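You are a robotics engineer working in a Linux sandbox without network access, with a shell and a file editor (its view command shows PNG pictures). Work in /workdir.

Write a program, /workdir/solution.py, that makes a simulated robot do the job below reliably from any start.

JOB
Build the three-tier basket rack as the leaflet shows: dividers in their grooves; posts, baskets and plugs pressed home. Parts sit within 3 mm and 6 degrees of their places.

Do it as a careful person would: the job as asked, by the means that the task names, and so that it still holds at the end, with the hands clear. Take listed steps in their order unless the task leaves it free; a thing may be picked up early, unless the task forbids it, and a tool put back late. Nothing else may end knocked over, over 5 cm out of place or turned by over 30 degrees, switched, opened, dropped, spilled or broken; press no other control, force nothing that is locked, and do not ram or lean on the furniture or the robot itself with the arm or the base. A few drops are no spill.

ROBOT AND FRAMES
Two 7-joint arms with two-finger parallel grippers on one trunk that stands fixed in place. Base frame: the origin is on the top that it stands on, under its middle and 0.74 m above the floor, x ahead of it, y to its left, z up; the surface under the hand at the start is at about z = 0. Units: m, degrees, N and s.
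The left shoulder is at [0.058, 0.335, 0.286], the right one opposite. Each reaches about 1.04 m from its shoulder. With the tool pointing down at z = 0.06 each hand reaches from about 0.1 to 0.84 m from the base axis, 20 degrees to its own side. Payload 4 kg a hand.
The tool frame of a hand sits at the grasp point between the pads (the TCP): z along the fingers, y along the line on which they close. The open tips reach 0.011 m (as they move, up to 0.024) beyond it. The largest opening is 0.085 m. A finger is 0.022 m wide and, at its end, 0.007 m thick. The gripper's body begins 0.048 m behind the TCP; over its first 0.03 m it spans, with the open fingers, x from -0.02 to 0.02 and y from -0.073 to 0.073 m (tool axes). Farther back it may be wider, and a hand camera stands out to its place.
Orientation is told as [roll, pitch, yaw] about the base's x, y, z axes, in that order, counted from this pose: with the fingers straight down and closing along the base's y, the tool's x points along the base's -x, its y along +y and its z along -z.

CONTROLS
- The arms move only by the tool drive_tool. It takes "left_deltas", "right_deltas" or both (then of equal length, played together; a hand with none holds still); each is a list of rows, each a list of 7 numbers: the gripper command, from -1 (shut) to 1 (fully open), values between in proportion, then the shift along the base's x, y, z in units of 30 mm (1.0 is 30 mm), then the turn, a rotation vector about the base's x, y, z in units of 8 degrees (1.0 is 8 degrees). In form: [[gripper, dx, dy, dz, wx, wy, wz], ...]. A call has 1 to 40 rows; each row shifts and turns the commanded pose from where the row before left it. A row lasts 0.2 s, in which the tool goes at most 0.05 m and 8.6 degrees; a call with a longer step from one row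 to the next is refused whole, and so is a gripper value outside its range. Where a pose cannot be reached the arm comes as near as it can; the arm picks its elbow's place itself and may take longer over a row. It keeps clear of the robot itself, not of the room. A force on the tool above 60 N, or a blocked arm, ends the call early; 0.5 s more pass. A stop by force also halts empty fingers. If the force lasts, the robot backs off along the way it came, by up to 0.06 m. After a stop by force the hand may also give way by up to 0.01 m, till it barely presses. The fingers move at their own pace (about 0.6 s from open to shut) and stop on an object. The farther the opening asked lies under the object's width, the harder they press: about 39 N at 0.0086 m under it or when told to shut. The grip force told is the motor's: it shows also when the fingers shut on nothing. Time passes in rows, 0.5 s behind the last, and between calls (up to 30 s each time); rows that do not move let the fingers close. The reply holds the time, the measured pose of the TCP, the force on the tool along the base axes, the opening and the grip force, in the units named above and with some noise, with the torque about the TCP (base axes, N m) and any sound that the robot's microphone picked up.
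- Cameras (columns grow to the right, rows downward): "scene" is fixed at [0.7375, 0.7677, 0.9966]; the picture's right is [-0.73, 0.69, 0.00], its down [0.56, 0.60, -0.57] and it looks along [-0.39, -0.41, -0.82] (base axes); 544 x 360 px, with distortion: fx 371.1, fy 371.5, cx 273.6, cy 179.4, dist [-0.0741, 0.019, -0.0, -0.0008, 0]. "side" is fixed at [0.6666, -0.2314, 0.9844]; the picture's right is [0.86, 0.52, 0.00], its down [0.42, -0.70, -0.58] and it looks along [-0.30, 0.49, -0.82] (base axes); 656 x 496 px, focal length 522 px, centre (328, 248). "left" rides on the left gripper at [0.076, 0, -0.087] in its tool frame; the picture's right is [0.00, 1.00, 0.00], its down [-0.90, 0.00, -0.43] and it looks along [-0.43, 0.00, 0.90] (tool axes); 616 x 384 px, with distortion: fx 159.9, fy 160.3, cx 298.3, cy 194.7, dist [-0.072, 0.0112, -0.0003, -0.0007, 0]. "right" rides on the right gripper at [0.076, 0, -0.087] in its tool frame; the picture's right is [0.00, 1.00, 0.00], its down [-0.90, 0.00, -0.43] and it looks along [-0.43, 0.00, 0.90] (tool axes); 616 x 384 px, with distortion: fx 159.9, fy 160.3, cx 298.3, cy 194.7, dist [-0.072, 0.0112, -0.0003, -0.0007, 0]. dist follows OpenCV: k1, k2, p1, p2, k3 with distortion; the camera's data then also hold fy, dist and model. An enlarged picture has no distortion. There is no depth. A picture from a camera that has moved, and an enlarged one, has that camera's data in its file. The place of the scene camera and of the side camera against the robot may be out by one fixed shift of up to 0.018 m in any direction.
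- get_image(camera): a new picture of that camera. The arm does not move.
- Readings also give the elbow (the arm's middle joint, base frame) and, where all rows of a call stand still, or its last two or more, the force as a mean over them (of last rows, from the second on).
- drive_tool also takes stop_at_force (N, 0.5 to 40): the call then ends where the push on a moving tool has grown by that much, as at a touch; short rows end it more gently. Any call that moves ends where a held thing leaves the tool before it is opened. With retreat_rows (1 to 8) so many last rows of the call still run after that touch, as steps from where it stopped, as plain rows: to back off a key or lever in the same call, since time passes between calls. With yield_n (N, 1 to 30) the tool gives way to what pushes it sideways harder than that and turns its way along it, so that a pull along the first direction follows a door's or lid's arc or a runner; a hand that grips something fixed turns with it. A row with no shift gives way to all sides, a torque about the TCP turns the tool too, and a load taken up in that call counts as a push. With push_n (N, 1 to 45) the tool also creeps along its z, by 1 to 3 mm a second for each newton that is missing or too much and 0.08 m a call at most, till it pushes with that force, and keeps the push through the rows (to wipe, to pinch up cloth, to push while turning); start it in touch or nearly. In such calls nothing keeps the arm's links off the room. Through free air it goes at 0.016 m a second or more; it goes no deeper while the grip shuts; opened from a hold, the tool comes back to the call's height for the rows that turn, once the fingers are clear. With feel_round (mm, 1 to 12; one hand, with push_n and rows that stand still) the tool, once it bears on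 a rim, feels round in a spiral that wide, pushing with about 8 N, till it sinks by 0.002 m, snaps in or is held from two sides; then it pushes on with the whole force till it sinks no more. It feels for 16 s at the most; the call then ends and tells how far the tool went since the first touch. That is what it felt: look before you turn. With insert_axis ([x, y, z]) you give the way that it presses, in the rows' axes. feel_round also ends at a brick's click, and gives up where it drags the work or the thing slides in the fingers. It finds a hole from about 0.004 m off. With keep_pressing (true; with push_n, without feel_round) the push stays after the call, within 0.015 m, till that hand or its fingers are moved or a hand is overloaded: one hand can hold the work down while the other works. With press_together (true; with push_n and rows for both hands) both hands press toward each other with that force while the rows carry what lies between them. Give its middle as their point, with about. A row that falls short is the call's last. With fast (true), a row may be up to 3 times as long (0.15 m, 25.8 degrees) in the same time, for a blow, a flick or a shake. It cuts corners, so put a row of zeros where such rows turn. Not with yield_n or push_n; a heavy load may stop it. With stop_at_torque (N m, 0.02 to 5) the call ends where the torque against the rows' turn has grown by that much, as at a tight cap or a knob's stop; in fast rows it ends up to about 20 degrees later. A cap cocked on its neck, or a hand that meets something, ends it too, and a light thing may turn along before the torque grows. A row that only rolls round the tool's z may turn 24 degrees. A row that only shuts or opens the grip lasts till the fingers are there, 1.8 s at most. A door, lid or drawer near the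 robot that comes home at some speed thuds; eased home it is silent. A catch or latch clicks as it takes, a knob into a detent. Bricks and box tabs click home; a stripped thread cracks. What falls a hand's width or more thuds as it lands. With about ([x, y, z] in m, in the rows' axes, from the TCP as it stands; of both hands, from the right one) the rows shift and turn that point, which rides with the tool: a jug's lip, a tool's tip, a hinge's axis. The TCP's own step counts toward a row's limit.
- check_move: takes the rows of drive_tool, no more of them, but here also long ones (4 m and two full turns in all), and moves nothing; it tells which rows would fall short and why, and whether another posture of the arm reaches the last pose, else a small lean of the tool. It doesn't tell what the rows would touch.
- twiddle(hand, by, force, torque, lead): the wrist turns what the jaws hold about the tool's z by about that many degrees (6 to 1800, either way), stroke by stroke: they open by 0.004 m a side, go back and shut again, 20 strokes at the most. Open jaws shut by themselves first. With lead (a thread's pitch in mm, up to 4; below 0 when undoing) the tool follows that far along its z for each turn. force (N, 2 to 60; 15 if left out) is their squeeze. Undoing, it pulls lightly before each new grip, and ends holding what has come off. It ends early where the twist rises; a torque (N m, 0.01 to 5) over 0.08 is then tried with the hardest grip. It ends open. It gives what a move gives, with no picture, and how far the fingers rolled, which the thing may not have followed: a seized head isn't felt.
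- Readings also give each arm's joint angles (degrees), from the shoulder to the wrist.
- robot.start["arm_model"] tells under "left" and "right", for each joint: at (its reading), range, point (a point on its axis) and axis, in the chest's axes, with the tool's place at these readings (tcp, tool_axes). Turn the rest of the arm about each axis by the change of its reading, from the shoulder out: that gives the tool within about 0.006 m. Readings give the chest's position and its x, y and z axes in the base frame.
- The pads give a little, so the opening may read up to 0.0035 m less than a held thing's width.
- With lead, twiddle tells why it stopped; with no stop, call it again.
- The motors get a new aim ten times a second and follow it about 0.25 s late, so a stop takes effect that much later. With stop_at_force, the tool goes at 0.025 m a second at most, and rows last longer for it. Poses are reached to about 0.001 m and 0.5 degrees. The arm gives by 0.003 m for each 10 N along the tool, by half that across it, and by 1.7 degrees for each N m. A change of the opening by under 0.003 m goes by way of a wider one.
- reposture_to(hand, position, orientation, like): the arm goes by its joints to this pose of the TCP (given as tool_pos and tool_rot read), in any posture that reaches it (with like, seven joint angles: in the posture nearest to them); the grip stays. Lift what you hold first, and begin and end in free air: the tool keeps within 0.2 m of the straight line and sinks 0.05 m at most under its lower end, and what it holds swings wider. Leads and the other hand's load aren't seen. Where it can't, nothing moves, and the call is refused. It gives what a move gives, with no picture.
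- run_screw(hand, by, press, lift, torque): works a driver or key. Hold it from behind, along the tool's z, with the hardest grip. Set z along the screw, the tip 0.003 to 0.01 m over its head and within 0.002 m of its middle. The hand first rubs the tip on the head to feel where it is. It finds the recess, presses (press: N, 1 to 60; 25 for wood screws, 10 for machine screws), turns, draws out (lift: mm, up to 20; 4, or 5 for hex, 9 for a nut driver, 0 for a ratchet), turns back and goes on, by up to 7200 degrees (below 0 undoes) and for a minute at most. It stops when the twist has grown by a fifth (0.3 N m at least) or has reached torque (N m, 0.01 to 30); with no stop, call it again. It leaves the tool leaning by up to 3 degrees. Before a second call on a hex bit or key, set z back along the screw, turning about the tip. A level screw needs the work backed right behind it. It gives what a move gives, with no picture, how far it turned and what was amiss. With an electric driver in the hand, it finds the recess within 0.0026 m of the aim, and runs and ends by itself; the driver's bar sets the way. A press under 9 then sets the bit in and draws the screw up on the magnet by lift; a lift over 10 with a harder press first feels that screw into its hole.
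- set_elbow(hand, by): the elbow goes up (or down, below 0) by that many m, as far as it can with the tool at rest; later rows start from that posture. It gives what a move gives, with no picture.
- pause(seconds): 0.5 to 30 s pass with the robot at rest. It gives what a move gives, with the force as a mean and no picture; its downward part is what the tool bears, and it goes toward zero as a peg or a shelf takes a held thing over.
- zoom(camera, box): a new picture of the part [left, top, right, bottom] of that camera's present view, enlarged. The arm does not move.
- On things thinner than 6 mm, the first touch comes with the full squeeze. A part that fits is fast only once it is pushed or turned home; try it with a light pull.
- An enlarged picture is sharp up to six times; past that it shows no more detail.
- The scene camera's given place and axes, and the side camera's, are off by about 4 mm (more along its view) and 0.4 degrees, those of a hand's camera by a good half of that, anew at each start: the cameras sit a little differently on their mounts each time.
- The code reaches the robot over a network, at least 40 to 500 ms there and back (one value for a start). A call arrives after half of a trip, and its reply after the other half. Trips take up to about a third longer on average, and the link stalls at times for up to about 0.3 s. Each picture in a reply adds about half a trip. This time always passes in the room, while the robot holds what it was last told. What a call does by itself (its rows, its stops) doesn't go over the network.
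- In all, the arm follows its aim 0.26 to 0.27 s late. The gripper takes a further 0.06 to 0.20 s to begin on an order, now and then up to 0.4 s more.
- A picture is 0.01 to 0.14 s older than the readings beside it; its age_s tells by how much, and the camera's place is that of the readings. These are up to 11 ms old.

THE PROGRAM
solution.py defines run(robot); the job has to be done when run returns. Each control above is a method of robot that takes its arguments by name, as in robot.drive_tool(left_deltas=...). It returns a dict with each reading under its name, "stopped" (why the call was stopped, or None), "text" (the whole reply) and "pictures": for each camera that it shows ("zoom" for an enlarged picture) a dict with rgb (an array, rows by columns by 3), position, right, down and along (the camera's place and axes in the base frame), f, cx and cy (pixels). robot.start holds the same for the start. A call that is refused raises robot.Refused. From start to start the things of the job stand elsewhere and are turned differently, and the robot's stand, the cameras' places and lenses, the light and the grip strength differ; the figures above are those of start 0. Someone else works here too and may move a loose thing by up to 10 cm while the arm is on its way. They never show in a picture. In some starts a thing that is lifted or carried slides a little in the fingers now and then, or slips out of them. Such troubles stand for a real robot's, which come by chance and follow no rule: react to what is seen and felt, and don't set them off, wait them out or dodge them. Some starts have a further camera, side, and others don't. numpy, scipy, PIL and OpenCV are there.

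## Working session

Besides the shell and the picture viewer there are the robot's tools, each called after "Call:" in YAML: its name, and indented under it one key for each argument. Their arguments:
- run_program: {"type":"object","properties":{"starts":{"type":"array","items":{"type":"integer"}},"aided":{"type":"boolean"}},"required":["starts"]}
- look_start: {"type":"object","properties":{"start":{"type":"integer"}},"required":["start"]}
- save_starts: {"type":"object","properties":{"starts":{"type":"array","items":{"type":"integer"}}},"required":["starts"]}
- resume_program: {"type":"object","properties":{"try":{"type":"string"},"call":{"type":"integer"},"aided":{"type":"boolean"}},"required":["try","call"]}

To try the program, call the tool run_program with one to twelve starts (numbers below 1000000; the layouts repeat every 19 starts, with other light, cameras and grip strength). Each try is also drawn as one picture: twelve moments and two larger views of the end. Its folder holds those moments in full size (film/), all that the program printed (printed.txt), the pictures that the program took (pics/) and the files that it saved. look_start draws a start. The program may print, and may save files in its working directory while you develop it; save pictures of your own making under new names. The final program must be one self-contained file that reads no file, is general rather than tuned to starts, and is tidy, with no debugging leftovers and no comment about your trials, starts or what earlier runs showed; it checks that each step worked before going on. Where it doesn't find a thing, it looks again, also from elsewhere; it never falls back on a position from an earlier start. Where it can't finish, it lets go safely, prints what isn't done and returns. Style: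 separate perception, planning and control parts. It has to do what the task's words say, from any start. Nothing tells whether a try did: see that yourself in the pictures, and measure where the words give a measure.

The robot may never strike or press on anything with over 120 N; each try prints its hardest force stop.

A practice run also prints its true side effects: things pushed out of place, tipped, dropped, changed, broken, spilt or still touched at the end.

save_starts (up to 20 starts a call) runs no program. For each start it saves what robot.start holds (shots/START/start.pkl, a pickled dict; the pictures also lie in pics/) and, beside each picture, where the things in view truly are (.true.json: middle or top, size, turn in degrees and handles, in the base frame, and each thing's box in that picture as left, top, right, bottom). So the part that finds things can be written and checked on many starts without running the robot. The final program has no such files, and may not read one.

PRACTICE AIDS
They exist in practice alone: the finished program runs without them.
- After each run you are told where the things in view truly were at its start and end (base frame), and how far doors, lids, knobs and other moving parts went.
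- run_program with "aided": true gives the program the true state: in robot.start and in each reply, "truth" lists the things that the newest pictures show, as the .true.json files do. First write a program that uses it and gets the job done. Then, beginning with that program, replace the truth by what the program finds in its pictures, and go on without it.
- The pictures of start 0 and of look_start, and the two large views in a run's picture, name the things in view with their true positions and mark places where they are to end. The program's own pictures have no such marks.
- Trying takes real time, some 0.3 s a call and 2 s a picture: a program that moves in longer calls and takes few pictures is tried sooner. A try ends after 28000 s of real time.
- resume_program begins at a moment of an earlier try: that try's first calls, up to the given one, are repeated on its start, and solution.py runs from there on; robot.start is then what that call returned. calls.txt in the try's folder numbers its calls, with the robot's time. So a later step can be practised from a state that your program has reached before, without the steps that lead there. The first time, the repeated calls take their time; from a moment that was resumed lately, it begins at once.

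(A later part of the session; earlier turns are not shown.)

```bash
cd /workdir; sed -n 1,420p src/30_planning.py
```

```text
# ======================================================================================
# Planning: the arms' kinematics, clearances and routes
# ======================================================================================

class Linkage:
    """One arm's kinematics, for many postures at a time. Joint angles are in rad."""

    def __init__(self, start, hand):
        model = start["arm_model"][hand]
        chest = pose_of(start["chest position"], np.array(start["chest axes"]).T)
        self.zero = np.radians(model["at"])
        self.limits = np.radians(model["range"])
        self.points = transform(chest, model["point"])
        self.axes = unit(np.array(model["axis"]) @ chest[:3, :3].T)
        self.tool = chest @ pose_of(model["tcp"], Rotation.from_matrix(np.array(model["tool_axes"]).T).as_matrix())
        self.shoulder = self.points[1]

    def forward(self, q):
        """The tool's poses, and a point and the axis of each joint."""
        q = np.atleast_2d(q)
        turn, shift = np.tile(np.eye(3), (len(q), 1, 1)), np.zeros((len(q), 3))
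        points, axes = np.empty((len(q), 7, 3)), np.empty((len(q), 7, 3))
        for i in range(7):
            points[:, i], axes[:, i] = turn @ self.points[i] + shift, turn @ self.axes[i]
            cross = np.cross(np.eye(3), self.axes[i])
            angle = (q[:, i] - self.zero[i])[:, None, None]
            turn = turn @ (np.eye(3) + np.sin(angle) * cross + (1 - np.cos(angle)) * (cross @ cross))
            shift = points[:, i] - turn @ self.points[i]
        poses = np.tile(np.eye(4), (len(q), 1, 1))
        poses[:, :3, :3], poses[:, :3, 3] = turn @ self.tool[:3, :3], turn @ self.tool[:3, 3] + shift
        return poses, points, axes

    def _first_guess(self, goals):
        q = np.tile(np.sign(self.zero[3]) * np.radians([0, 15, 0, 95, 0, 70, 0]), (len(goals), 1))
        _, points, _ = self.forward(q[:1])
        ahead = points[0, 5] - self.shoulder
        wrists = goals[:, :3, 3] - 0.31 * goals[:, :3, 2] - self.shoulder
        swing = np.arctan2(wrists[:, 1], wrists[:, 0]) - np.arctan2(ahead[1], ahead[0])
        q[:, 0] = _wrapped(swing * np.sign(self.axes[0, 2]))
        poses, _, axes = self.forward(q)
        have, want = poses[:, :3, 1], goals[:, :3, 1]
        q[:, 6] = np.arctan2((np.cross(have, want) * axes[:, 6]).sum(1), (have * want).sum(1))
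        return q

    def solve(self, goals, near=None):
        """Elbow-up postures for the poses, and how far (rad) each stays inside the joints' limits."""
        goals = np.reshape(goals, (-1, 4, 4))
        q = self._first_guess(goals) if near is None else np.broadcast_to(near, (len(goals), 7)).copy()
        free, open_ = [0, 1, 3, 4, 5, 6], np.arange(len(goals))
        for _ in range(40):
            poses, points, axes = self.forward(q[open_])
            twist = Rotation.from_matrix(goals[open_, :3, :3] @ poses[:, :3, :3].transpose(0, 2, 1)).as_rotvec()
            error = np.hstack([goals[open_, :3, 3] - poses[:, :3, 3], 0.3 * twist])
            jacobian = np.concatenate([np.cross(axes, poses[:, None, :3, 3] - points), 0.3 * axes], 2)[:, free]
            normal = jacobian @ jacobian.transpose(0, 2, 1) + 1e-5 * np.eye(6)
            step = np.linalg.solve(normal, jacobian @ error[..., None])[..., 0]
            step *= np.minimum(1, 0.35 / np.maximum(np.abs(step).max(1, keepdims=True), 1e-9))
            q[np.ix_(open_, free)] += step
            open_ = open_[np.linalg.norm(error, axis=1) > 1e-4]
            if not len(open_):
                break
        if near is None:
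            q = _wrapped(q)
        slack = np.minimum(q - self.limits[:, 0], self.limits[:, 1] - q)
        slack[:, 3] = np.minimum(slack[:, 3], np.abs(q[:, 3]) - np.radians(15))
        slack[:, 5] = np.minimum(slack[:, 5], np.sign(self.zero[3]) * q[:, 5] - np.radians(5))
        slack = slack.min(1)
        slack[open_] = -1.0
        return q, slack


def _wrapped(angles):
    return (angles + np.pi) % (2 * np.pi) - np.pi


CAMERA_PLACE = (0.076, 0, -0.087)


def tip_length(opening):
    """How far the finger tips reach beyond the TCP."""
    return float(np.interp(opening, (0, 0.02, 0.042, 0.064, 0.085), (0.024, 0.024, 0.022, 0.018, 0.011)))


def finger_balls(opening):
    half, tip = opening / 2, tip_length(opening)
    side = [(0.0065, half + 0.0045, tip - 0.004, 0.0045), (0.005, half + 0.007, tip - 0.014, 0.007),
            (0.005, half + 0.007, tip - 0.026, 0.007), (0.005, half + 0.010, tip - 0.036, 0.009)]
    return np.array([(i * x, j * y, z, r) for x, y, z, r in side for i in (-1, 1) for j in (-1, 1)])


def finger_corners(opening):
    """The corners of each finger."""
    half, tip = opening / 2, tip_length(opening)
    profile = [(half, tip), (half + 0.007, tip), (half + 0.014, tip - 0.008), (half, tip - 0.038), (half + 0.020, tip - 0.038)]
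    return [np.array([(x, side * y, z) for x in (-0.011, 0.011) for y, z in profile]) for side in (-1, 1)]


def hand_screens(opening):
    """The corners of what a hand hides in pictures: its fingers, and the links behind them."""
    links = lattice((-0.02, 0.02), np.array([-1, 1]) * (opening / 2 + 0.031), (tip_length(opening) - 0.040, -0.06))
    return [finger + 0.0015 * UP for finger in finger_corners(opening)] + [links]


def palm_balls(opening):
    half, tip, knuckle = opening / 2, tip_length(opening), 0.048 + 0.15 * opening
    side = [(0.006, half + 0.017, tip - 0.049, 0.014), (0.006, (half + 0.017 + knuckle) / 2, tip - 0.070, 0.014),
            (0.006, knuckle, tip - 0.092, 0.015)]
    links = [(i * x, j * y, z, r) for x, y, z, r in side for i in (-1, 1) for j in (-1, 1)]
    body = [(0, -0.016, -0.070, 0.023), (0, 0.016, -0.070, 0.023), (0, 0, -0.098, 0.038), (0, 0, -0.125, 0.042),
            (-0.043, 0, -0.102, 0.024), (0.080, 0, -0.100, 0.027), (0.050, 0, -0.110, 0.020),
            (0.058, -0.028, -0.155, 0.024), (0.058, 0, -0.155, 0.024), (0.058, 0.028, -0.155, 0.024)]
    wrist = [(0, 0, z, 0.046) for z in (-0.16, -0.20, -0.24, -0.28)]
    return np.array(links + body + wrist)


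def arm_balls(points):
    """Balls along the upper arm and the forearm, from the joints' points of many postures."""
    shoulder, elbow, wrist = points[:, 1, None], points[:, 3, None], points[:, 5, None]
    upper = shoulder + np.linspace(0.07, 1, 14)[:, None] * (elbow - shoulder)
    fore = elbow + np.linspace(0.12, 1, 8)[:, None] * (wrist - elbow)
    return np.concatenate([upper, fore], 1), np.r_[[0.050] * 13, 0.062, [0.048] * 7, 0.056]


class Obstacles:
    """Rounded boxes, each a pose with half sizes and a rounding."""

    def __init__(self, boxes):
        self.turns = np.array([pose[:3, :3] for pose, _, _ in boxes])
        self.middles = np.array([pose[:3, 3] for pose, _, _ in boxes])
        self.halves = np.array([half for _, half, _ in boxes], float)
        self.roundings = np.array([rounding for _, _, rounding in boxes], float)

    def clearance(self, centres, radii, most=0.06):
        """The least gap of each set of balls; centres has the shape (sets, balls, 3)."""
        gaps = np.full(len(centres), most)
        reach = np.abs(self.turns) @ self.halves[..., None]
        reach = reach[..., 0] + (self.roundings + radii.max() + most)[:, None]
        close = ((centres.min(1) < (self.middles + reach)[:, None]) & (centres.max(1) > (self.middles - reach)[:, None])).all(2)
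        for i in np.flatnonzero(close.any(1)):
            out = np.abs((centres[close[i]] - self.middles[i]) @ self.turns[i]) - self.halves[i]
            distance = np.linalg.norm(np.maximum(out, 0), axis=2) + np.minimum(out.max(2), 0)
            gaps[close[i]] = np.minimum(gaps[close[i]], (distance - radii).min(1) - self.roundings[i])
        return gaps


def centres_at(poses, balls):
    return balls[:, :3] @ poses[:, :3, :3].transpose(0, 2, 1) + poses[:, None, :3, 3]


def boxes_of(part):
    return [(part.pose @ pose_of(middle), half, rounding) for middle, half, rounding in SOLIDS[part.kind]]


@dataclass
class Hold:
    """A way to hold a part: the tool's pose in the part's frame, the opening to come with and the one to expect.
    With some the finger tips first feel for the surface. Its use is to "fit" the part, to "pass" it to the other hand
    or just to "move" it into the open."""
    pose: np.ndarray
    opening: float
    width: float
    cost: float
    feels: bool = False
    use: str = "fit"


@dataclass
class Load:
    """A held part, its pose in the tool frame, its hold, how often there was cause to doubt that pose, and how it lay."""
    part: Part
    pose: np.ndarray
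    hold: Hold
    doubts: int = 0
    taken_from: np.ndarray = None


class Workshop:
    """What is known to stand in the room."""

    def __init__(self):
        self.ground = Part("ground", pose_of(BOARD * UP), fitted=True)
        self.parts = [self.ground]
        self.fixtures = list(ROOM)

    def add(self, part):
        """Adds a part that stands as it was laid out, with what it stands on."""
        self.parts.append(part)
        if part.colour == "blue":
            self.parts += [Part("leg", part.pose @ pose_of(socket), fitted=True) for socket in SOCKETS]
            self.fixtures += [(shifted(pose, part.pose[:3, 3]), half, rounding) for pose, half, rounding in ROUND_KIT]
        elif part.kind in ("post", "divider"):
            self.parts.append(Part(f"{part.kind} holder", part.pose, fitted=True))

    def missing(self, kind):
        return COUNT[kind] - sum(part.kind == kind for part in self.parts)

    def loose(self, kind, colour=""):
        return [part for part in self.parts if (part.kind, part.colour) == (kind, colour) and not part.fitted]

    def in_turn(self, kind, colour):
        """The loose parts in the order in which to take them: one that was just found, then row by row from the rack
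        outward, so that none is carried over another."""
        return sorted(self.loose(kind, colour), key=lambda part: (
            not (part.examined or part.fallen), np.abs(part.pose[:2, 3] - self.middle[:2]) @ (5, 1)))

    def holders(self, kind):
        return [part for part in self.parts if part.kind == f"{kind} holder"]

    def stands(self, kind):
        """The poses in which such a part can stand in an empty holder."""
        return [holder.pose for holder in self.holders(kind) if self.is_free(middle_of(kind, holder.pose))]

    def basket(self, colour):
        return next((part for part in self.parts if part.colour == colour), None)

    @property
    def open_baskets(self):
        """The baskets that can be looked into: the loose ones, and the uppermost of the rack."""
        baskets = [part for part in self.parts if part.kind == "basket"]
        uppermost = max((part for part in baskets if part.fitted), key=lambda part: part.pose[2, 3])
        return [part for part in baskets if part is uppermost or not part.fitted]

    @property
    def bulky(self):
        """The known parts that could be taken for others, or hide them."""
        return [part for part in self.parts if part.kind in (*COUNT, "leg")]

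    @property
    def middle(self):
        return self.basket("blue").pose[:3, 3]

    def is_free(self, place):
        return not any(part.kind in ("post", "divider", "plug", "leg") for part in self.near(place, 0.001))

    def near(self, place, distance):
        """The parts that come within the distance of a place."""
        ball = np.reshape(place, (1, 1, 3))
        return [part for part in self.parts if Obstacles(boxes_of(part)).clearance(ball, np.zeros(1), 0.1)[0] < distance]

    def obstacles(self, without, extra=()):
        return Obstacles([box for part in self.parts if part not in without for box in boxes_of(part)] + [*self.fixtures, *extra])


@dataclass
class Trip:
    """The terms of a route: the hand's opening and load, the gap to keep, and how far ahead the tool may swing."""
    opening: float
    load: Load
    margin: float
    farthest: float = np.inf


@dataclass
class Planner:
    """Finds postures and routes for one arm that keep clear of the room and of the other arm.
    shunned holds the tool poses with which a step has failed; the fingers may come closer to things by the leeway."""
    linkage: Linkage
    workshop: Workshop
    other_arm: list = ()
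    other_parked: list = ()
    shunned: list = field(default_factory=list)
    leeway: float = 0.0

    def alone(self):
        """The planner as it will be once the other arm is parked."""
        return replace(self, other_arm=self.other_parked)

    def body(self, q, opening):
        """The arm and its hand as obstacles for the other arm."""
        poses, points, _ = self.linkage.forward(q)
        centres, radii = arm_balls(points)
        hand = np.vstack([finger_balls(opening), palm_balls(opening)])
        balls = zip([*centres[0], *transform(poses[0], hand[:, :3])], [*radii + 0.015, *hand[:, 3]])
        return [(pose_of(centre), (0, 0, 0), radius) for centre, radius in balls] + [self._column()]

    def _column(self):
        x, y, z = self.linkage.shoulder
        return pose_of((x, y, z / 2)), (0, 0, z / 2), 0.056

    def _obstacles(self, without, extra=()):
        return self.workshop.obstacles(without, [*self.other_arm, *extra])

    def clearance(self, q, opening, load=None, touching=(), fingers=True):
        """The least gap for each posture. The fingers and the load may come near the parts in touching."""
        poses, points, _ = self.linkage.forward(q)
        held = [load.part] if load else []

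        def gaps(balls, without):
            centres, (upper, radii) = centres_at(poses, balls), arm_balls(points)
            to_arm = np.linalg.norm(centres[:, :, None] - upper[:, None, :10:2], axis=3) - radii[0]
            return np.minimum(self._obstacles(without, [self._column()]).clearance(centres, balls[:, 3]),
                              (to_arm.min(2) - balls[:, 3]).min(1))

        least = np.minimum(self._obstacles(held).clearance(*arm_balls(points)) + 0.004, gaps(palm_balls(opening), held))
        if fingers:
            least = np.minimum(least, gaps(finger_balls(opening), held + list(touching)) + self.leeway)
        if load:
            balls = BALLS[load.part.kind].copy()
            balls[:, :3] = transform(load.pose, balls[:, :3])
            least = np.minimum(least, gaps(balls, held + list(touching)))
        return least

    def has_sight(self, poses, target):
        """For each tool pose, whether no part stands between the hand's camera and the target."""
        eyes = (poses @ np.r_[CAMERA_PLACE, 1])[:, None, :3]
        beside = [self.workshop.ground] + self.workshop.near(target, 0.012)
        rays = eyes + np.linspace(0, 0.92, 40)[:, None] * (target - eyes)
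        return self._obstacles(beside).clearance(rays, np.full(40, 0.008), 0.01) > 0

    def _stations(self, q, sideways):
        """Postures above, beyond and beside the tool's place at q."""
        pose = self.linkage.forward(q)[0][0]
        outward = unit((pose[:3, 3] - self.linkage.shoulder) * (1, 1, 0))
        shifts = [0 * outward, 0.08 * outward, 0.18 * outward, (0.12, 0, 0)] + [by * np.cross(UP, outward) for by in sideways]
        goals = [shifted(pose, rise * UP + shift) for rise in (0, 0.05, 0.11, 0.19, 0.29, 0.40) for shift in shifts
                 if (rise or np.any(shift)) and pose[2, 3] + rise < 0.62]
        postures, slack = self.linkage.solve(np.array(goals), near=q)
        return postures[slack > 0.02]

    def _leg_is_clear(self, a, b, ends, trip):
        share = np.linspace(0, 1, 2 + int(np.degrees(np.abs(b - a)[:6].sum() + np.abs(b - a)[6] / 3) / 2.0))
        postures = a + share[:, None] * (b - a)
        places = self.linkage.forward(postures)[0][:, :3, 3]
        from_a, from_b = (np.linalg.norm(places - places[i], axis=1) for i in (0, -1))
        needed = np.minimum(trip.margin, np.minimum(ends[0] + 0.1 * from_a, ends[1] + 0.1 * from_b) - 0.002)
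        return places[:, 0].max() < trip.farthest and all(
            (self.clearance(postures[some], trip.opening, trip.load) >= needed[some]).all() for some in (slice(None, None, 5), slice(None)))

    def route(self, start, goal, opening, load=None):
        """Postures to pass from start to goal, the goal included, or None. If it can, a load stays over the work."""
        ends = np.array([start, goal])
        trips = [Trip(opening, load, 0.022), Trip(opening, load, 0.012)]
        if load:
            trips.insert(0, Trip(opening, load, 0.022, max(*self.linkage.forward(ends)[0][:, 0, 3] + 0.02, self.workshop.middle[0] + 0.15)))
        if self._leg_is_clear(start, goal, self.clearance(ends, opening, load), trips[0]):
            return [goal]
        for trip, sideways in itertools.product(trips, ((), (-0.2, -0.08, 0.08, 0.2))):
            route = self._search(np.vstack([ends] + [self._stations(q, sideways) for q in ends]), trip)
            if route:
                return route
        return None

    def _search(self, nodes, trip):
        """The cheapest clear way through the postures, from the first to the second. A load is kept low."""
        gaps, places = self.clearance(nodes, trip.opening, trip.load), self.linkage.forward(nodes)[0][:, :3, 3]
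        usable = {1, *np.flatnonzero((gaps > trip.margin) & (places[:, 0] < trip.farthest))}
        steps = np.abs(nodes[:, None] - nodes[None])
        cost = steps.max(2) + 0.15 * steps.sum(2) + 0.3 + (1.5 * places[:, 2] if trip.load else 0)
        queue, settled = [(0.0, 0.0, (0,))], set()
        while queue:
            _, so_far, path = heapq.heappop(queue)
            at = path[-1]
            if at in settled or (at and not self._leg_is_clear(nodes[path[-2]], nodes[at], gaps[[path[-2], at]], trip)):
                continue
            if at == 1:
                return [nodes[i] for i in path[1:]]
            settled.add(at)
            for i in usable - settled:
                heapq.heappush(queue, (so_far + cost[at, i] + (cost[i, 1] if i != 1 else 0), so_far + cost[at, i], path + (i,)))
        return None

    def shun_cost(self, goals):
        """A cost for tool poses close to those with which a step has failed."""
        costs = np.zeros(len(goals))
        for pose in self.shunned:
            alike = (np.einsum("nij,ij->n", goals[:, :3, :3], pose[:3, :3]) - 1) / 2 > np.cos(np.radians(40))
            costs += 3.0 * (alike & (np.linalg.norm(goals[:, :3, 3] - pose[:3, 3], axis=1) < 0.025))
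        return costs

    def rate_approaches(self, goals, retreats, opening, load=None, touching=(), final_opening=None):
        """For tool poses that are reached in a straight line from goal + retreat: the postures at the
        line's start and a margin (m), below 0 where the line is out of reach or not clear."""
        goals = np.asarray(goals)
        retreats = np.broadcast_to(retreats, (len(goals), 3))
        postures, slack = self.linkage.solve(shifted(goals, retreats))
        margin = np.full(len(goals), 0.03)
        q = postures.copy()
        for share in (1.0, 0.0, 0.33, 0.66):
            alive = np.flatnonzero((slack > np.radians(2.5)) & (margin > 0))
            if not len(alive):
                break
            q[alive], here = self.linkage.solve(shifted(goals[alive], share * retreats[alive]), near=postures[alive])
            slack[alive] = np.minimum(slack[alive], here)
            near = [self.workshop.ground, *touching] if share < 1 else ()
            margin[alive] = np.minimum(margin[alive], self.clearance(q[alive], opening, load, near))
            if final_opening is not None:
                margin[alive] = np.minimum(margin[alive], self.clearance(q[alive], final_opening, load, near))
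        return postures, np.minimum(margin, (np.degrees(slack) - 2.5) * 0.002)


def by_corner(corner, pitch, width):
    """The tool pose with this pitch at which the fingers' lowest edge lies at the corner."""
    return tool_pose(corner, 0, pitch) @ pose_of((0.011 * np.sign(pitch), 0, -tip_length(width)))


def by_end(depth, pitch, width):
    """The tool pose with this pitch at which the fingers reach so far down from a short part's upper end."""
    return by_corner((0.006 * np.sign(pitch) * np.cos(np.radians(2 * pitch)), 0, -depth), pitch, width)


PITCHES = (0, -10, 10, -18, 18, -25, 25, -32, 32, -40, 40)
STEEP = (-52, 52, -64, 64, -76, 76)


def upright_holds(kind):
    if kind == "post":
        return [Hold(tool_pose((0, 0, -0.021), 0, pitch), 0.031, 0.017, abs(pitch + 6) / 25) for pitch in PITCHES] + [
            Hold(by_end(0.028, pitch, 0.017), 0.031, 0.017, abs(pitch) / 12) for pitch in STEEP]
    if kind == "divider":
        return [Hold(tool_pose((0, 0, -0.001), 0, pitch), 0.022, 0.0025, abs(pitch) / 25) for pitch in PITCHES]
    if kind == "plug":
        return [Hold(by_end(0.0108, pitch, 0.020), opening, 0.020, abs(pitch) / 12 + (0.040 - opening) / 0.006)
                for opening in (0.040, 0.030) for pitch in PITCHES + STEEP]
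    return [Hold(tool_pose((0, 0.0660, -0.010), yaw, pitch), 0.044, 0.0245, abs(pitch) / 12)
            for yaw in (0, 180) for pitch in PITCHES[:7]]


def fallen_holds(kind):
    """A lying part is held with the finger tips down at the surface, one that leans or stands on its head by an end
    or edge. A post can be taken aslant at its top, so that a turn stands it up; the holds for passing leave the part's
```

```bash
cd /workdir; sed -n 420,749p src/30_planning.py
```

```text
    or edge. A post can be taken aslant at its top, so that a turn stands it up; the holds for passing leave the part's
    top free for the other hand. Where room is short, the fingers come less widely open."""
    def aslant(radius, along, slant):
        corner = (radius - 0.0012, 0, along - radius * np.sin(np.radians(2 * slant)))
        return tool_pose(corner, 0, -slant) @ pose_of((0.011 * np.sign(90 - slant), 0, -tip_length(2 * radius)))

    def across(along, side, roll, pitch):
        depth = 0.001 + 0.018 * abs(np.sin(np.radians(roll)))
        return pose_of((along, 0, -0.031), turned("x", 90 * side + roll)) @ by_end(depth, pitch, 0.036)

    def add(use, pose, width, cost, feels=True):
        for turn, (play, extra) in itertools.product((0, 180), ((0.014, 0), (0.007, 2.5))):
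            holds.append(Hold(pose @ level_pose((0, 0, 0), turn), width + play, width, cost + extra, feels, use))

    holds, bottom_up = [], pose_of(-HEIGHT[kind] * UP, turned("y", 180))
    if kind == "post":
        for along, slant in lattice((-0.018, -0.036), (40, 28, 55)):
            add("fit", aslant(POST_RADIUS, along, slant), 0.017, abs(slant - 40) / 25 - 40 * (along + 0.018))
        for along, slant in lattice((-0.066, -0.078, -0.090), (90, 65, 115, 140)):
            add("pass", aslant(POST_RADIUS, along, slant), 0.017, abs(slant - 90) / 40)
        for along, slant in lattice((-0.008, -0.028, -0.050), (90, 60, 120, 35, 145)):
            add("move", aslant(POST_RADIUS, along, slant), 0.017, abs(slant - 90) / 40 + 40 * (along + 0.050))
        for pitch in (0, -25, 25, -50, 50):
            add("pass", bottom_up @ by_end(0.032, pitch, 0.017), 0.017, 1 + abs(pitch) / 40, False)
    elif kind == "plug":
        for along, slant in ((-0.026, 90), (-0.0135, 72), (-0.0405, 103)):
            add("pass", aslant(PLUG_RADIUS, along, slant), 0.0132, abs(slant - 90) / 12)
        for pitch in PITCHES + STEEP[:2]:
            add("pass", bottom_up @ by_end(0.009, pitch, 0.013), 0.0132, abs(pitch) / 12, False)
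        edge, endwise = pose_of((PLUG_RADIUS, 0, -0.0117)), pose_of(-PLUG_HEIGHT / 2 * UP, turned("zy", (90, -90)))
        for tilt, pitch in lattice((0, PLUG_TILT), (0, -20, 20, -38, 38, -55, 55, -64, 64)):
            level = edge @ pose_of(rotation=turned("y", tilt)) @ inverse(edge)
            add("move", level @ aslant(PLUG_RADIUS, -0.007, 90 + pitch), 0.0215, abs(pitch) / 40)
            add("move", level @ endwise @ by_end(0.0088, pitch, 0.023), 0.023, 1 + abs(pitch) / 40)
    elif kind == "divider":
        tilts = np.vstack([lattice((0,), (-12, 12, -24, 24, -40, 40)), lattice((-10, 10, -20, 20, -30, 30), (-12, 12))])
        for along, side, (roll, pitch) in itertools.product((0.045, 0.034), (-1, 1), tilts):
            add("pass" if along > 0.04 else "move", across(along, side, roll, pitch), 0.035, (abs(roll) + abs(pitch)) / 15)
        for x, pitch in [(0.042, pitch) for pitch in range(0, 211, 30)] + [(0.015, 150), (0.015, 180), (0.015, 210)]:
            for back in (0, 0.010):
                add("pass", tool_pose((x, 0, -0.031), 0, pitch) @ pose_of(-(tip_length(0) + back) * UP), 0.0025, 0.5 + 150 * back, False)
    return holds


HOVER = {"post": 0.072, "divider": 0.072, "plug": 0.050, "basket": 0.065}


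def margin_cost(margins):
    return np.where(margins > 0.0015, 4.0 * np.maximum(1 - margins / 0.016, 0) ** 2 + 1.5 * (1 - margins / 0.03) ** 2, np.inf)


def rate_places(planner, load, poses, receivers):
    """For poses at which to set a load on one of the receivers: the postures above them and their costs."""
    postures, margins = planner.alone().rate_approaches(
        poses @ inverse(load.pose), HOVER[load.part.kind] * UP, load.hold.width, load, receivers, load.hold.opening)
    return postures, margin_cost(margins)


def rate_seats(planner, load, seats):
    """Every way to set a load into one of the seats: the part's poses, the postures above them and their costs."""
    poses = np.concatenate([seat @ symmetries_of(load.part.kind) for seat in seats])
    return poses, *rate_places(planner, load, poses, [part for part in planner.workshop.parts if part.fitted])


def can_seat(planner, part, seats):
    return any(np.isfinite(rate_seats(planner, Load(part, inverse(hold.pose), hold), seats)[2]).any() for hold in upright_holds(part.kind))


def plan_seat(planner, posture, load, seats):
    """The cheapest way to one of the seats: which seat, the part's pose in it and the posture above it; or None."""
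    poses, postures, costs = rate_seats(planner, load, seats)
    costs = costs + 0.4 * np.abs(postures - posture).max(1) + planner.shun_cost(poses @ inverse(load.pose))
    i = np.argmin(costs)
    return (i * len(seats) // len(poses), poses[i], postures[i]) if np.isfinite(costs[i]) else None


@dataclass
class Grasp:
    """How an arm takes a part: the turn that suits the part's frame to the hold, and whence the tool comes."""
    part: Part
    hold: Hold
    turn: np.ndarray
    retreat: np.ndarray
    posture: np.ndarray
    cost: float

    @property
    def pose(self):
        return self.part.pose @ self.turn @ self.hold.pose

    @property
    def opening(self):
        return self.hold.opening


def _ways_out(goals, part, offered):
    """Whence the tool may come to each of its poses at a part, with a cost: to one that is offered from behind, to
    another from above in the plane of the pads; to one that went astray in either way."""
    behind, above = -goals[:, :3, 2], unit(UP - goals[:, :3, 1] * goals[:, 2, 1, None])
    if offered:
        return [(0.05 * behind, 0)]
    return [(HOVER[part.kind] * above, 0)] + [(HOVER[part.kind] * unit(behind + 0.3 * above), 3.0)] * part.examined


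def _spares_surface(goals, part, hold):
    """At which of the tool's poses the fingers reach no lower than the part does."""
    fingers = np.vstack(finger_corners(hold.opening) + finger_corners(hold.width))
    return (goals[:, 2, :3] @ fingers.T).min(1) + goals[:, 2, 3] > underside(part.kind, part.pose) - 0.0005


def _slides(goal, part, hold):
    """Level moves of a tool's pose, with their costs, after which a lying part still slides into the hold as the fingers shut."""
    pads, play = pose_of(transform(goal, 0.016 * UP)), (hold.opening - hold.width) / 2 - 0.0015
    most = np.degrees(np.arctan2(play, 0.006 if (part.kind, hold.use) == ("plug", "move") else 0.018))
    return [(pads @ level_pose(aside * play * goal[:3, 1] * (1, 1, 0), askew * most) @ inverse(pads), 3.0 * (abs(aside) + abs(askew)))
            for aside, askew in lattice(*[np.linspace(-1, 1, 7)] * 2) if abs(aside) + abs(askew) < 1.1]


def _turns(obstacles, part, hold, offered):
    """The turns that suit a part's frame to a hold and leave room for the fingers, and their costs."""
    turns = symmetries_of(part.kind)
    turns = turns[offered | _spares_surface(part.pose @ turns @ hold.pose, part, hold)]
    costs = np.zeros(len(turns))
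    if len(turns) and part.fallen and not offered:
        turns, costs = map(np.array, zip(*[(inverse(part.pose) @ slide @ part.pose @ turn, cost)
                                           for turn in turns for slide, cost in _slides(part.pose @ turn @ hold.pose, part, hold)]))
    fingers = finger_balls(hold.opening)
    roomy = obstacles.clearance(centres_at(part.pose @ turns @ hold.pose, fingers), fingers[:, 3], 0.0) > -0.001
    return turns[roomy], costs[roomy]


# The costs of passing a part to the other hand, and of putting it down on the way.
PASSING, DETOUR = 2.0, 14.0


def plan_grasp(planner, posture, part, seats, offered=False, passing=PASSING, most=np.inf):
    """The cheapest grasp by which this arm gets the part on its way to one of the seats; None if that costs more than the most.
    An offered part is one that the other hand holds out."""
    touching = [part] + planner.workshop.holders(part.kind) * (not part.fallen)
    obstacles = planner.workshop.obstacles([planner.workshop.ground, *touching])
    planner, best = replace(planner, leeway=0.0025 * part.examined), None
    for hold in upright_holds(part.kind) + (fallen_holds(part.kind) if lean_of(part.pose) > 12 and not offered else []):
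        onward = {"fit": 0.0, "pass": passing, "move": DETOUR}[hold.use]
        if hold.cost + onward + 1.0 > most:
            continue
        turns, strays = _turns(obstacles, part, hold, offered)
        goals = part.pose @ turns @ hold.pose
        for retreats, extra in _ways_out(goals, part, offered):
            if not len(turns) or hold.cost + onward + extra + 1.0 > most:
                continue
            postures, margins = planner.rate_approaches(shifted(goals, 0.008 * hold.feels * UP), retreats, hold.opening, None, touching)
            costs = (hold.cost + onward + extra + strays + margin_cost(margins) + 0.3 * np.abs(postures - posture).max(1)
                     + planner.shun_cost(goals) + 2.0 * ~planner.has_sight(shifted(goals, retreats), part.pose[:3, 3]))
            if np.isfinite(costs).any() and hold.use == "fit":
                _, at_seats, seat_costs = rate_seats(planner, Load(part, inverse(hold.pose), hold), seats)
                costs += np.minimum((seat_costs + 0.4 * np.abs(postures[:, None] - at_seats).max(2)).min(1), DETOUR)
            i = np.argmin(costs)
            if costs[i] < most:
                best, most = Grasp(part, hold, turns[i], retreats[i], postures[i], costs[i]), costs[i]
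    return best


MEETING_PLACES = ((0.40, 0.0, 0.30), (0.42, 0.12, 0.27), (0.40, -0.10, 0.30))


def plan_offer(giver, taker, giver_posture, taker_posture, load, seats):
    """A tool pose and posture in which one hand holds out its load so that the other can take it to a seat; or None."""
    kind = load.part.kind
    poses = np.array([pose_of(place, turn) for place in MEETING_PLACES for turn in Rotation.random(700, random_state=0).as_matrix()])
    gives = poses @ inverse(load.pose)
    postures, slack = giver.linkage.solve(gives)
    good = np.flatnonzero(slack > 0.15)
    good = good[giver.clearance(postures[good], load.hold.opening, load) > 0.025]
    takes = poses[good, None] @ symmetries_of(kind)[::1 if kind == "divider" else 6] @ upright_holds(kind)[0].pose
    ease = taker.linkage.solve(takes)[1].reshape(takes.shape[:2]).max(1)
    facing = (gives[good] - takes[:, 0])[:, :3, 2] @ unit(taker.linkage.shoulder - giver.linkage.shoulder)
    merits = np.minimum(np.minimum(slack[good], ease), 0.5) + 0.2 * facing - giver.shun_cost(gives[good])
    workshop = copy(taker.workshop)
    for i in good[np.argsort(-merits)[:12]]:
        offered = replace(load.part, pose=poses[i])
        workshop.parts = [offered if part is load.part else part for part in taker.workshop.parts]
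        planner = replace(taker, workshop=workshop, other_arm=giver.body(postures[i], load.hold.opening))
        if (plan_grasp(planner, taker_posture, offered, seats, True, most=DETOUR)
                and giver.route(giver_posture, postures[i], load.hold.width, load)):
            return gives[i], postures[i]
    return None


def open_spots(workshop, part):
    """Some places on the board, apart from each other, that have room for a part and that both arms reach; the best first."""
    spots = (*workshop.middle[:2], BOARD) + lattice(np.linspace(0, 0.18, 10), np.linspace(-0.38, 0.38, 39), (0,))
    room = workshop.obstacles([workshop.ground, part]).clearance(spots[:, None] + np.outer((0.005, 0.05), UP), np.zeros(2), 0.16)
    merits = np.minimum(room, 0.16 if part.kind == "basket" else 0.085) - 0.1 * np.linalg.norm(spots[:, :2] - (0.33, 0.1), axis=1)
    for _ in range(4):
        spot = spots[merits.argmax()]
        merits[np.linalg.norm(spots - spot, axis=1) < 0.07] = -np.inf
        yield spot


def plan_rests(planner, posture, load):
    """Ways to put a load down, the best first: the part's pose, the posture above it and whether that is in a holder.
    A part that is held by its top is stood upright, another is laid down as it lay."""
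    workshop, kind = planner.workshop, load.part.kind
    stands = workshop.stands(kind) if load.hold.use == "fit" else []
    if plan := stands and plan_seat(planner, posture, load, stands):
        yield *plan[1:], True
    attitude = pose_of(rotation=None if load.hold.use == "fit" else load.taken_from[:3, :3])
    attitude[:3, 3] = -np.r_[middle_of(kind, attitude)[:2], underside(kind, attitude)]
    for spot in open_spots(workshop, load.part):
        poses = np.array([level_pose(spot, yaw) for yaw in range(0, 360, 15)]) @ attitude
        postures, costs = rate_places(planner, load, poses, ())
        costs += 0.4 * np.abs(postures - posture).max(1)
        yield from ((poses[i], postures[i], False) for i in np.argsort(costs)[:12:4] if np.isfinite(costs[i]))


def tip_poses(place, pitches, bearing=0.0):
    """Tool poses with a shut finger's tip on a place, and their costs. It had best be square to the bearing."""
    options = lattice(range(0, 360, 30), pitches)
    poses = np.array([level_pose(place, bearing + yaw) @ by_corner((0, 0.0035, 0), pitch, 0) for yaw, pitch in options])
    return poses, np.abs(options[:, 1]) / 24 + 0.5 * (options[:, 0] % 90 > 0)


@dataclass
class Stroke:
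    """How a shut finger's tip works on a part: the tool's pose at the touch, whence it comes and how it then shifts."""
    pose: np.ndarray
    retreat: np.ndarray
    shift: np.ndarray
    posture: np.ndarray
    cost: float
    opening: float = 0.0


def plan_press(planner, posture, place, touching):
    """The cheapest stroke that brings a finger tip down on a place, or None."""
    goals, costs = tip_poses(place, (0, -12, 12, -24, 24))
    postures, margins = planner.rate_approaches(goals, 0.035 * UP, 0.0, None, touching)
    costs += margin_cost(margins) + 0.5 * np.abs(postures - posture).max(1)
    i = np.argmin(costs)
    return Stroke(goals[i], 0.035 * UP, np.zeros(3), postures[i], costs[i]) if np.isfinite(costs[i]) else None


def ways_into_the_open(workshop, part):
    """Level shifts by which a part gains room above it and meets nothing, each with a cost; the best first.
    It had best stay on the board, and must keep from the table's edge."""
    obstacles, balls = workshop.obstacles([workshop.ground, part]), BALLS[part.kind]
    centres = transform(part.pose, balls[:, :3])
    shifts = np.array([np.zeros(3)] + [length * turned("z", bearing)[:, 0]
                                       for length, bearing in lattice((0.015, 0.03, 0.055, 0.08, 0.12), range(0, 360, 15))])
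    ends = centres + shifts[:, None]
    gaps = np.min([obstacles.clearance(centres + share * shifts[:, None], balls[:, 3], 0.002) for share in np.linspace(0.1, 1, 10)], 0)
    room = obstacles.clearance(np.reshape(ends + 0.045 * UP, (-1, 1, 3)), np.zeros(1), 0.075).reshape(len(shifts), -1).mean(1)
    ahead, aside, _ = (ends.mean(1) - workshop.middle).T
    costs = 100 * (room.max() - room) + 12 * np.linalg.norm(shifts, axis=1) + 4.0 * ((ahead < -0.10) | (np.abs(aside) > 0.43))
    safe = (ahead < 0.2) | (shifts[:, 0] < 0)
    ways = []
    for i in np.argsort(costs):
        fresh = all(np.linalg.norm(shifts[i] - other) > 0.4 * np.linalg.norm(other) for other, _ in ways)
        if fresh and safe[i] and gaps[i] > gaps[0] - 0.002 and room[i] > room[0] + 0.003:
            ways.append((shifts[i], costs[i]))
    return ways[:14]


def _tip_places(part, way):
    """Where a finger tip may come down to move a part one way, with costs: on a flat part, and behind a round one or,
    for want of room, on its back."""
    balls = BALLS[part.kind]
    centres, middle = transform(part.pose, balls[:, :3]), middle_of(part.kind, part.pose)
    if part.kind == "divider":
        places = [(centre + 0.0012 * UP, 0) for centre in centres[::4]]
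    else:
        radius, own = balls[0, 3], Obstacles(boxes_of(part))
        places = [(centre - (radius + gap) * way - 0.002 * UP, 100 * gap) for centre in centres[::2] for gap in (0.006, 0.012, 0.020)]
        places = [(place, cost) for place, cost in places if own.clearance(place[None, None], np.zeros(1))[0] > 0.004]
        places += [(centre + radius * (0.8 * UP - 0.6 * way), 8) for centre in centres[::2]]
    return [(place, cost + 40 * np.linalg.norm(np.cross(place - middle, way))) for place, cost in places]


def plan_drag(planner, posture, part):
    """The cheapest stroke that moves a part into the open, or None."""
    planner, best, most = replace(planner, leeway=0.0025), None, np.inf
    for shift, shift_cost in ways_into_the_open(planner.workshop, part):
        for place, cost in _tip_places(part, unit(shift)):
            if shift_cost + cost + 3.0 > most:
                continue
            goals, costs = tip_poses(place, (0, -18, 18, -34, 34, -48, 48, -62, 62), bearing_of(shift))
            retreats, on_top = 0.04 * unit(UP - goals[:, :3, 2]), planner.workshop.near(place, 0.002).count(part)
            (postures, first), (_, last) = (planner.rate_approaches(shifted(goals, at + 0.002 * UP), retreats, 0.0, None, touching)
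                                            for at, touching in ((0, [part] * on_top), (shift, [part])))
            costs += (shift_cost + cost + margin_cost(np.minimum(first, last)) + 0.3 * np.abs(postures - posture).max(1)
                      + planner.shun_cost(goals))
            i = np.argmin(costs)
            if costs[i] < most:
                best, most = Stroke(goals[i], retreats[i], shift, postures[i], costs[i]), costs[i]
    return best


def search_pattern(kind, seat, doubts):
    """Level offsets at which to feel for a seat: the aim itself and, the more it is in doubt, places round it."""
    if kind == "divider":
        return [across * seat[:3, 1] for across in (0, 0.002, -0.002, 0.004, -0.004)[:1 + 2 * doubts]]
    rings = [(0, 0)] + [(0.0032, angle) for angle in (0, 180, 60, 240, 120, 300)] + [(0.0056, angle) for angle in range(30, 360, 60)]
    return [turned("z", angle) @ (radius, 0, 0) for radius, angle in rings[:1 if kind == "basket" else 1 + 6 * doubts]]


def plan_look(planner, posture, lens, target, distance, slant, bearing, opening, load=None, wrist=None):
    """A clear tool pose and posture from which the camera has the target ahead of the fingers, or None.

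    The camera stands about so far from the target, slant degrees off the vertical, toward the bearing
    (degrees from +x; None leaves it free). wrist is the angle wished for the last joint."""
    options = []
    for yaw, extra, more, off in itertools.product(range(0, 360, 20), (0, 0.05, 0.11), (0, 14, 28), (0, 17)):
        tool = tool_pose((0, 0, 0), yaw, 25 - off - slant - more)
        sight = tool[:3, :3] @ turned("y", off) @ lens[:3, 2]
        aside = 0 if bearing is None else abs((yaw - bearing) % 360 - 180)
        options.append((shifted(tool, target - (distance + extra) * sight - tool[:3, :3] @ lens[:3, 3]),
                        extra / 0.06 + more / 14 + aside / 20 + abs(25 - off - slant - more) / 60 + 1.5 * (off == 0)))
    poses, costs = map(np.array, zip(*[option for option in options if option[1] < 7]))
    postures, slack = planner.linkage.solve(poses)
    costs = costs + 0.5 * np.abs(postures - posture).max(1) + np.where(slack > 0.06, 0, np.inf)
    costs += 3.0 * ~planner.has_sight(poses, target)
    if wrist is not None:
        costs += np.abs(np.degrees(postures[:, 6]) - wrist) / 20
    for batch in np.array_split(np.argsort(costs), 12):
        good = batch[(planner.clearance(postures[batch], opening, load) > 0.028) & np.isfinite(costs[batch])]
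        if len(good):
            return poses[good[0]], postures[good[0]]
    return None
```

```bash
cd /workdir; cat src/10_kit.py; cat dev/drops.py
```

```text
# ======================================================================================
# The kit. Each part's frame sits in the middle of its top, z up, x along its long side.
# ======================================================================================

TABLE, BOARD = 0.0, 0.012
BLUE_TOP = BOARD + 0.060
RIM = (0.114, 0.068)
BASKET_HEIGHT = 0.048
SOCKETS = lattice((-0.110, 0.110), (-0.066, 0.066), (0,))
TIER = 0.105
POST_LENGTH, POST_RADIUS, SPIGOT = 0.105, 0.0085, 0.012
DIVIDER_HEIGHT = 0.049
PLUG_HEIGHT, PLUG_RADIUS, PLUG_DOME = 0.023, 0.010, 0.0125
PLUG_TILT = 23.0  # by which a plug that lies may rest on the end of its stem
HEIGHT = {"basket": BASKET_HEIGHT, "post": POST_LENGTH, "divider": DIVIDER_HEIGHT, "plug": PLUG_HEIGHT}
COUNT = {"basket": 3, "post": 8, "divider": 4, "plug": 4}

# Room that the arms keep out of, as boxes (pose, half sizes, rounding): the pole between the arms and the walls;
# and, counted from the blue basket, the leaflet that leans behind the kit and the empty strip in front of it.
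ROOM = [(pose_of((0, 0, 0.5)), (0.01, 0.01, 0.5), 0.05), (pose_of((-0.73, 0, 0)), (0.5, 2, 2), 0), (pose_of((0, 1.5, 0)), (2, 0.5, 2), 0)]
ROUND_KIT = [(pose_of((-0.183, 0.31, 0.068), turned("y", -25)), (0.01, 0.22, 0.16), 0),
             (pose_of((0.182, -0.115, -0.053)), (0.013, 0.086, 0.007), 0)]

# Solids as rounded boxes: middle, half sizes, rounding.
SOLIDS = {
    "basket": [box for s in (-1, 1) for box in (
        ((0, s * 0.069, -0.012), (0.115, 0.009, 0.008), 0), ((0, s * 0.0615, -0.030), (0.096, 0.0055, 0.018), 0),
        ((s * 0.1135, 0, -0.010), (0.0085, 0.078, 0.010), 0), ((s * 0.1065, 0, -0.030), (0.0045, 0.052, 0.018), 0))]
    + [((0, 0, -0.046), (0.102, 0.056, 0.002), 0)],
    "post": [((0, 0, -POST_LENGTH / 2), (0, 0, POST_LENGTH / 2 - 0.006), POST_RADIUS)],
    "divider": [((0, 0, -0.031), (0.061, 0.0012, 0.018), 0), ((0, 0, -0.007), (0.018, 0.0012, 0.007), 0)],
    "plug": [((0, 0, -PLUG_HEIGHT / 2), (0, 0, 0.003), PLUG_RADIUS)],
    "leg": [((0, 0, -0.030), (0, 0, 0.020), 0.009), ((0, 0, -0.056), (0.008, 0.008, 0), 0.006)],
    "post holder": [((0, 0, -0.101), (0.014, 0.024, 0.006), 0.001)],
    "divider holder": [((0, 0, -0.040), (0.027, 0.008, 0.009), 0)],
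    "ground": [((0, 0, -0.05), (1.5, 1.5, 0.05), 0)],
}


def _balls(points, radius):
    return np.column_stack([points, np.full(len(points), radius)])


# The same solids as balls (x, y, z, radius), for a part that is carried.
BALLS = {
    "basket": np.vstack([
        _balls(lattice(np.linspace(-0.114, 0.114, 13), (-0.070, 0.070), (-0.008,)), 0.008),
        _balls(lattice((-0.114, 0.114), np.linspace(-0.05, 0.05, 6), (-0.008,)), 0.008),
        _balls(lattice(np.linspace(-0.099, 0.099, 11), np.linspace(-0.055, 0.055, 6), (-0.040,)), 0.008)]),
    "post": _balls(lattice((0,), (0,), np.linspace(-0.097, -0.008, 9)), POST_RADIUS),
    "divider": _balls(lattice(np.linspace(-0.057, 0.057, 11), (0,), (-0.045, -0.031, -0.017)), 0.004),
    "plug": _balls(lattice((0,), (0,), (-0.009, -0.014)), 0.009),
}


def _lathe(*profile):
    angles = np.arange(36) * np.pi / 18
    return np.array([(r * np.cos(a), r * np.sin(a), z) for r, z in profile for a in angles])


def _plate(*corners):
    return np.array([(i * x, j * 0.0012, z) for x, z in corners for i in (-1, 1) for j in (-1, 1)])


def _slot(x):
    half = ((-0.0028, 0.0086), (-0.0014, 0.0103), (0.0014, 0.0103), (0.0028, 0.0086))
    return np.array([(x + i * dx, 0, -0.031 + i * dz) for i in (1, -1) for dx, dz in half])


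# Each part as convex pieces, and the marks on it: closed lines, with the sides from which they are seen.
PIECES = {
    "post": [_lathe((0.00745, 0), (0.00845, -0.002), (0.00845, -0.0933)),
             _lathe((0.00665, -0.0933), (0.00665, -0.103), (0.0054, -0.105))],
    "plug": [_lathe((0.0087, 0), (0.0101, -0.0028), (0.0101, -0.0117)),
             _lathe((0.0066, -0.0117), (0.0066, -0.0203), (0.0051, -0.023))],
    "divider": [_plate((0.0613, -0.013), (0.0572, -0.0455), (0.0545, -0.049)), _plate((0.014, 0), (0.0195, -0.013))],
}
MARKS = {
    "post": [(_lathe((0.00645, 0)), [(0, 0, 1)])],
    "plug": [],
    "divider": [(_slot(x), [(0, 1, 0), (0, -1, 0)]) for x in (np.arange(8) - 3.5) * 0.0126],
}


@dataclass(eq=False)
class Part:
    kind: str
    pose: np.ndarray
    colour: str = ""
    fitted: bool = False
    examined: bool = False

    @property
    def name(self):
        return f"{self.colour} {self.kind}".strip()

    @property
    def fallen(self):
        return lean_of(self.pose) > 35


def symmetries_of(kind):
    return np.array([level_pose((0, 0, 0), yaw) for yaw in range(0, 360, 15 if kind in ("post", "plug") else 180)])


def turned_like(kind, pose, other):
    """Of the poses that are the same for the part, the one nearest to another."""
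    return min(pose @ symmetries_of(kind), key=lambda option: angle_between(option, other))


def misplacement(kind, pose, seat):
    """The most that a part is off a seat to the side, and the most that it is too high or too low."""
    marks = {"basket": SOCKETS, "divider": lattice((-0.055, 0.055), (0,), (-0.013, -0.045))}.get(kind, [(0, 0, 0), -HEIGHT[kind] * UP])
    misses = transform(turned_like(kind, pose, seat), marks) - transform(seat, marks)
    return np.linalg.norm(misses[:, :2], axis=1).max(), np.abs(misses[:, 2]).max()


def is_home(kind, pose, seat):
    return np.less(misplacement(kind, pose, seat), (0.0045, 0.0025)).all()


def has_entered(kind, pose, seat):
    """A post may lean in its socket."""
    return np.less(misplacement(kind, pose, seat), (0.020 if kind == "post" else 0.007, 0.009)).all()


def flips_of(kind, pose):
    """The poses, end for end, in which a part looks much as it does in this one."""
    depths = {"post": (POST_LENGTH, POST_LENGTH - SPIGOT), "divider": (0.062,), "plug": (0.0117,)}[kind]
    return [pose @ pose_of(-depth * UP, turned("x", 180)) for depth in depths]


def middle_of(kind, pose):
    return transform(pose, (0, 0, -HEIGHT[kind] / 2))


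def corners_of(kind, pose, margin=0.0):
    """The corners of the boxes that hold a part."""
    return transform(pose, np.vstack([box_corners(middle, np.add(half, rounding + margin)) for middle, half, rounding in SOLIDS[kind]]))


def underside(kind, pose):
    """The height of a part's lowest point."""
    return (transform(pose, np.vstack(PIECES[kind])) if kind in PIECES else corners_of(kind, pose))[:, 2].min()


def laid(kind, yaw, surface):
    """The pose of a part that lies over the origin: a divider on its face, another with its x down."""
    rotation = turned("z", yaw) @ turned("x" if kind == "divider" else "y", 90)
    rise = {"post": POST_RADIUS, "plug": PLUG_RADIUS, "divider": 0.0012}[kind]
    return pose_of((surface + rise) * UP + rotation[:, 2] * HEIGHT[kind] / 2, rotation)


def standing(kind, surface):
    """The poses, over the origin, in which a part may stand on a surface or in its holder."""
    top = surface + HEIGHT[kind] + (0.0025 if kind == "post" else 0)
    return [level_pose(top * UP, yaw) for yaw in np.arange(0, 180, 7.5 if kind == "divider" else 180)]


def upside_down(kind, surface):
    return [pose_of(surface * UP, turned("y", 180))] if kind == "plug" else []


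def lying(kind, surface):
    """The poses, over the origin, in which a part may lie after a fall."""
    return [laid(kind, yaw, surface) for yaw in np.arange(0, 360, 20 if kind == "plug" else 7.5)] + upside_down(kind, surface)


def propped(kind, surface):
    """The poses, over the origin, in which a long part may lie with one end or both on a basket's rim."""
    tilts = {"post": [(35, 0.030)], "divider": [(-30, 0.030), (30, 0.030), (0, 0.042)], "plug": []}[kind]
    return [pose_of((surface + rise) * UP, turned("yz", (tilt, yaw))) @ laid(kind, 0, 0)
            for tilt, rise in tilts for yaw in np.arange(0, 360, 7.5)]


@dataclass(eq=False)
class Slot:
    """A part's place in the frame of the basket that bears it; the part that is in it, and whether that is known to be home."""
    kind: str
    base: str
    pose: np.ndarray
    colour: str = ""
    part: Part = None
    done: bool = False

    @property
    def name(self):
        return f"{self.colour} {self.kind} on the {self.base} basket".strip()


def leaflet():
    """The leaflet's steps after the first, which stands built; the slots of a step have no order."""
    def dividers(base, *places):
        return [Slot("divider", base, level_pose((x, 0, 0.004), 90)) for x in places]

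    def corners(kind, base, rise):
        return [Slot(kind, base, pose_of(socket + rise * UP)) for socket in SOCKETS]

    def basket(colour, base):
        return [Slot("basket", base, pose_of(TIER * UP), colour)]

    return [dividers("blue", -0.040, 0.040), corners("post", "blue", POST_LENGTH - SPIGOT), basket("pink", "blue"),
            dividers("pink", 0), corners("post", "pink", POST_LENGTH - SPIGOT), basket("yellow", "pink"),
            dividers("yellow", 0), corners("plug", "yellow", PLUG_DOME)]




# deliberate drops, to practise the recovery
WINDOWS = [range(n, 18) for n in (0, 2, 4, 6, 8, 10, 12, 14, 14)]
def _window(robot): return WINDOWS[int(round(abs(robot.start['left_tool_pos'][0]) * 1e4)) % len(WINDOWS)]
Builder.MOST_FAILURES = 14
_rng = [None]
def _release(arm, shift):
    load = arm.load; arm.load = None
    log('  @DROP', load.part.name, 'at', (arm.pose @ load.pose)[:3, 3])
    arm.command = float(np.interp(load.hold.width + 0.02, arm.OPENINGS, arm.COMMANDS))
    step = shift / 4; step = step * min(1, 0.04 / (np.linalg.norm(step) + 1e-9))
    arm.link.call("drive_tool", **{arm.hand + "_deltas": [[g, *map(float, step / 0.03), 0, 0, 0] for g in (-1, -1, arm.command, arm.command)]})
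    arm.load = load; arm.set_opening(0)
_travel = Arm.travel
def _travel2(self, pose, posture=None):
    load = self.load
    if _rng[0] is None: _rng[0] = np.random.default_rng(int(abs(self.link.robot.start['left_tool_pos'][0]) * 1e4) + SEED)
    rng = _rng[0]
    if load and not getattr(load.part, 'seen', False) and not load.doubts and load.hold.use == "fit":
        load.part.seen = True
        if sum(s.done for s in _B[0].slots) in _window(self.link.robot):
            route = [self.posture] + self.planner.route(self.posture, posture, self.opening, load)
            ends = np.cumsum([0] + [np.abs(b - a).max() for a, b in zip(route, route[1:])])
            u = max(0.0, rng.uniform(0.2, 1.0) * ends[-1] - 0.1)
            at = lambda u: np.array([np.interp(u, ends, column) for column in np.array(route).T])
            for e, q in zip(ends[1:], route[1:]):
                if e < u: self._reposture(self.linkage.forward(q)[0][0], q)
            if u > 0: self._reposture(self.linkage.forward(at(u))[0][0], at(u))
            ahead = self.linkage.forward(at(u + 0.22))[0][0][:3, 3] - self.pose[:3, 3]
            _release(self, ahead)
    return _travel(self, pose, posture)
Arm.travel = _travel2
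_find = Scout.find
def _find2(self, *a):
    r = _find(self, *a)
    if r: r.seen = True
    return r
Scout.find = _find2
CAP = 2000
_advance = Builder.advance
def _advance2(self, slots):
    if self.station.link.readings['t'] > CAP: raise Hopeless('time cap')
    if sum(s.done for s in self.slots) > max(_window(self.station.link.robot)): raise Hopeless(f'window {_window(self.station.link.robot)} passed')
    _advance(self, slots)
Builder.advance = _advance2
SEED = 0
_print = print
def print(*a):
    if not str(a[0]).startswith("Not done"): _print(*a)
```

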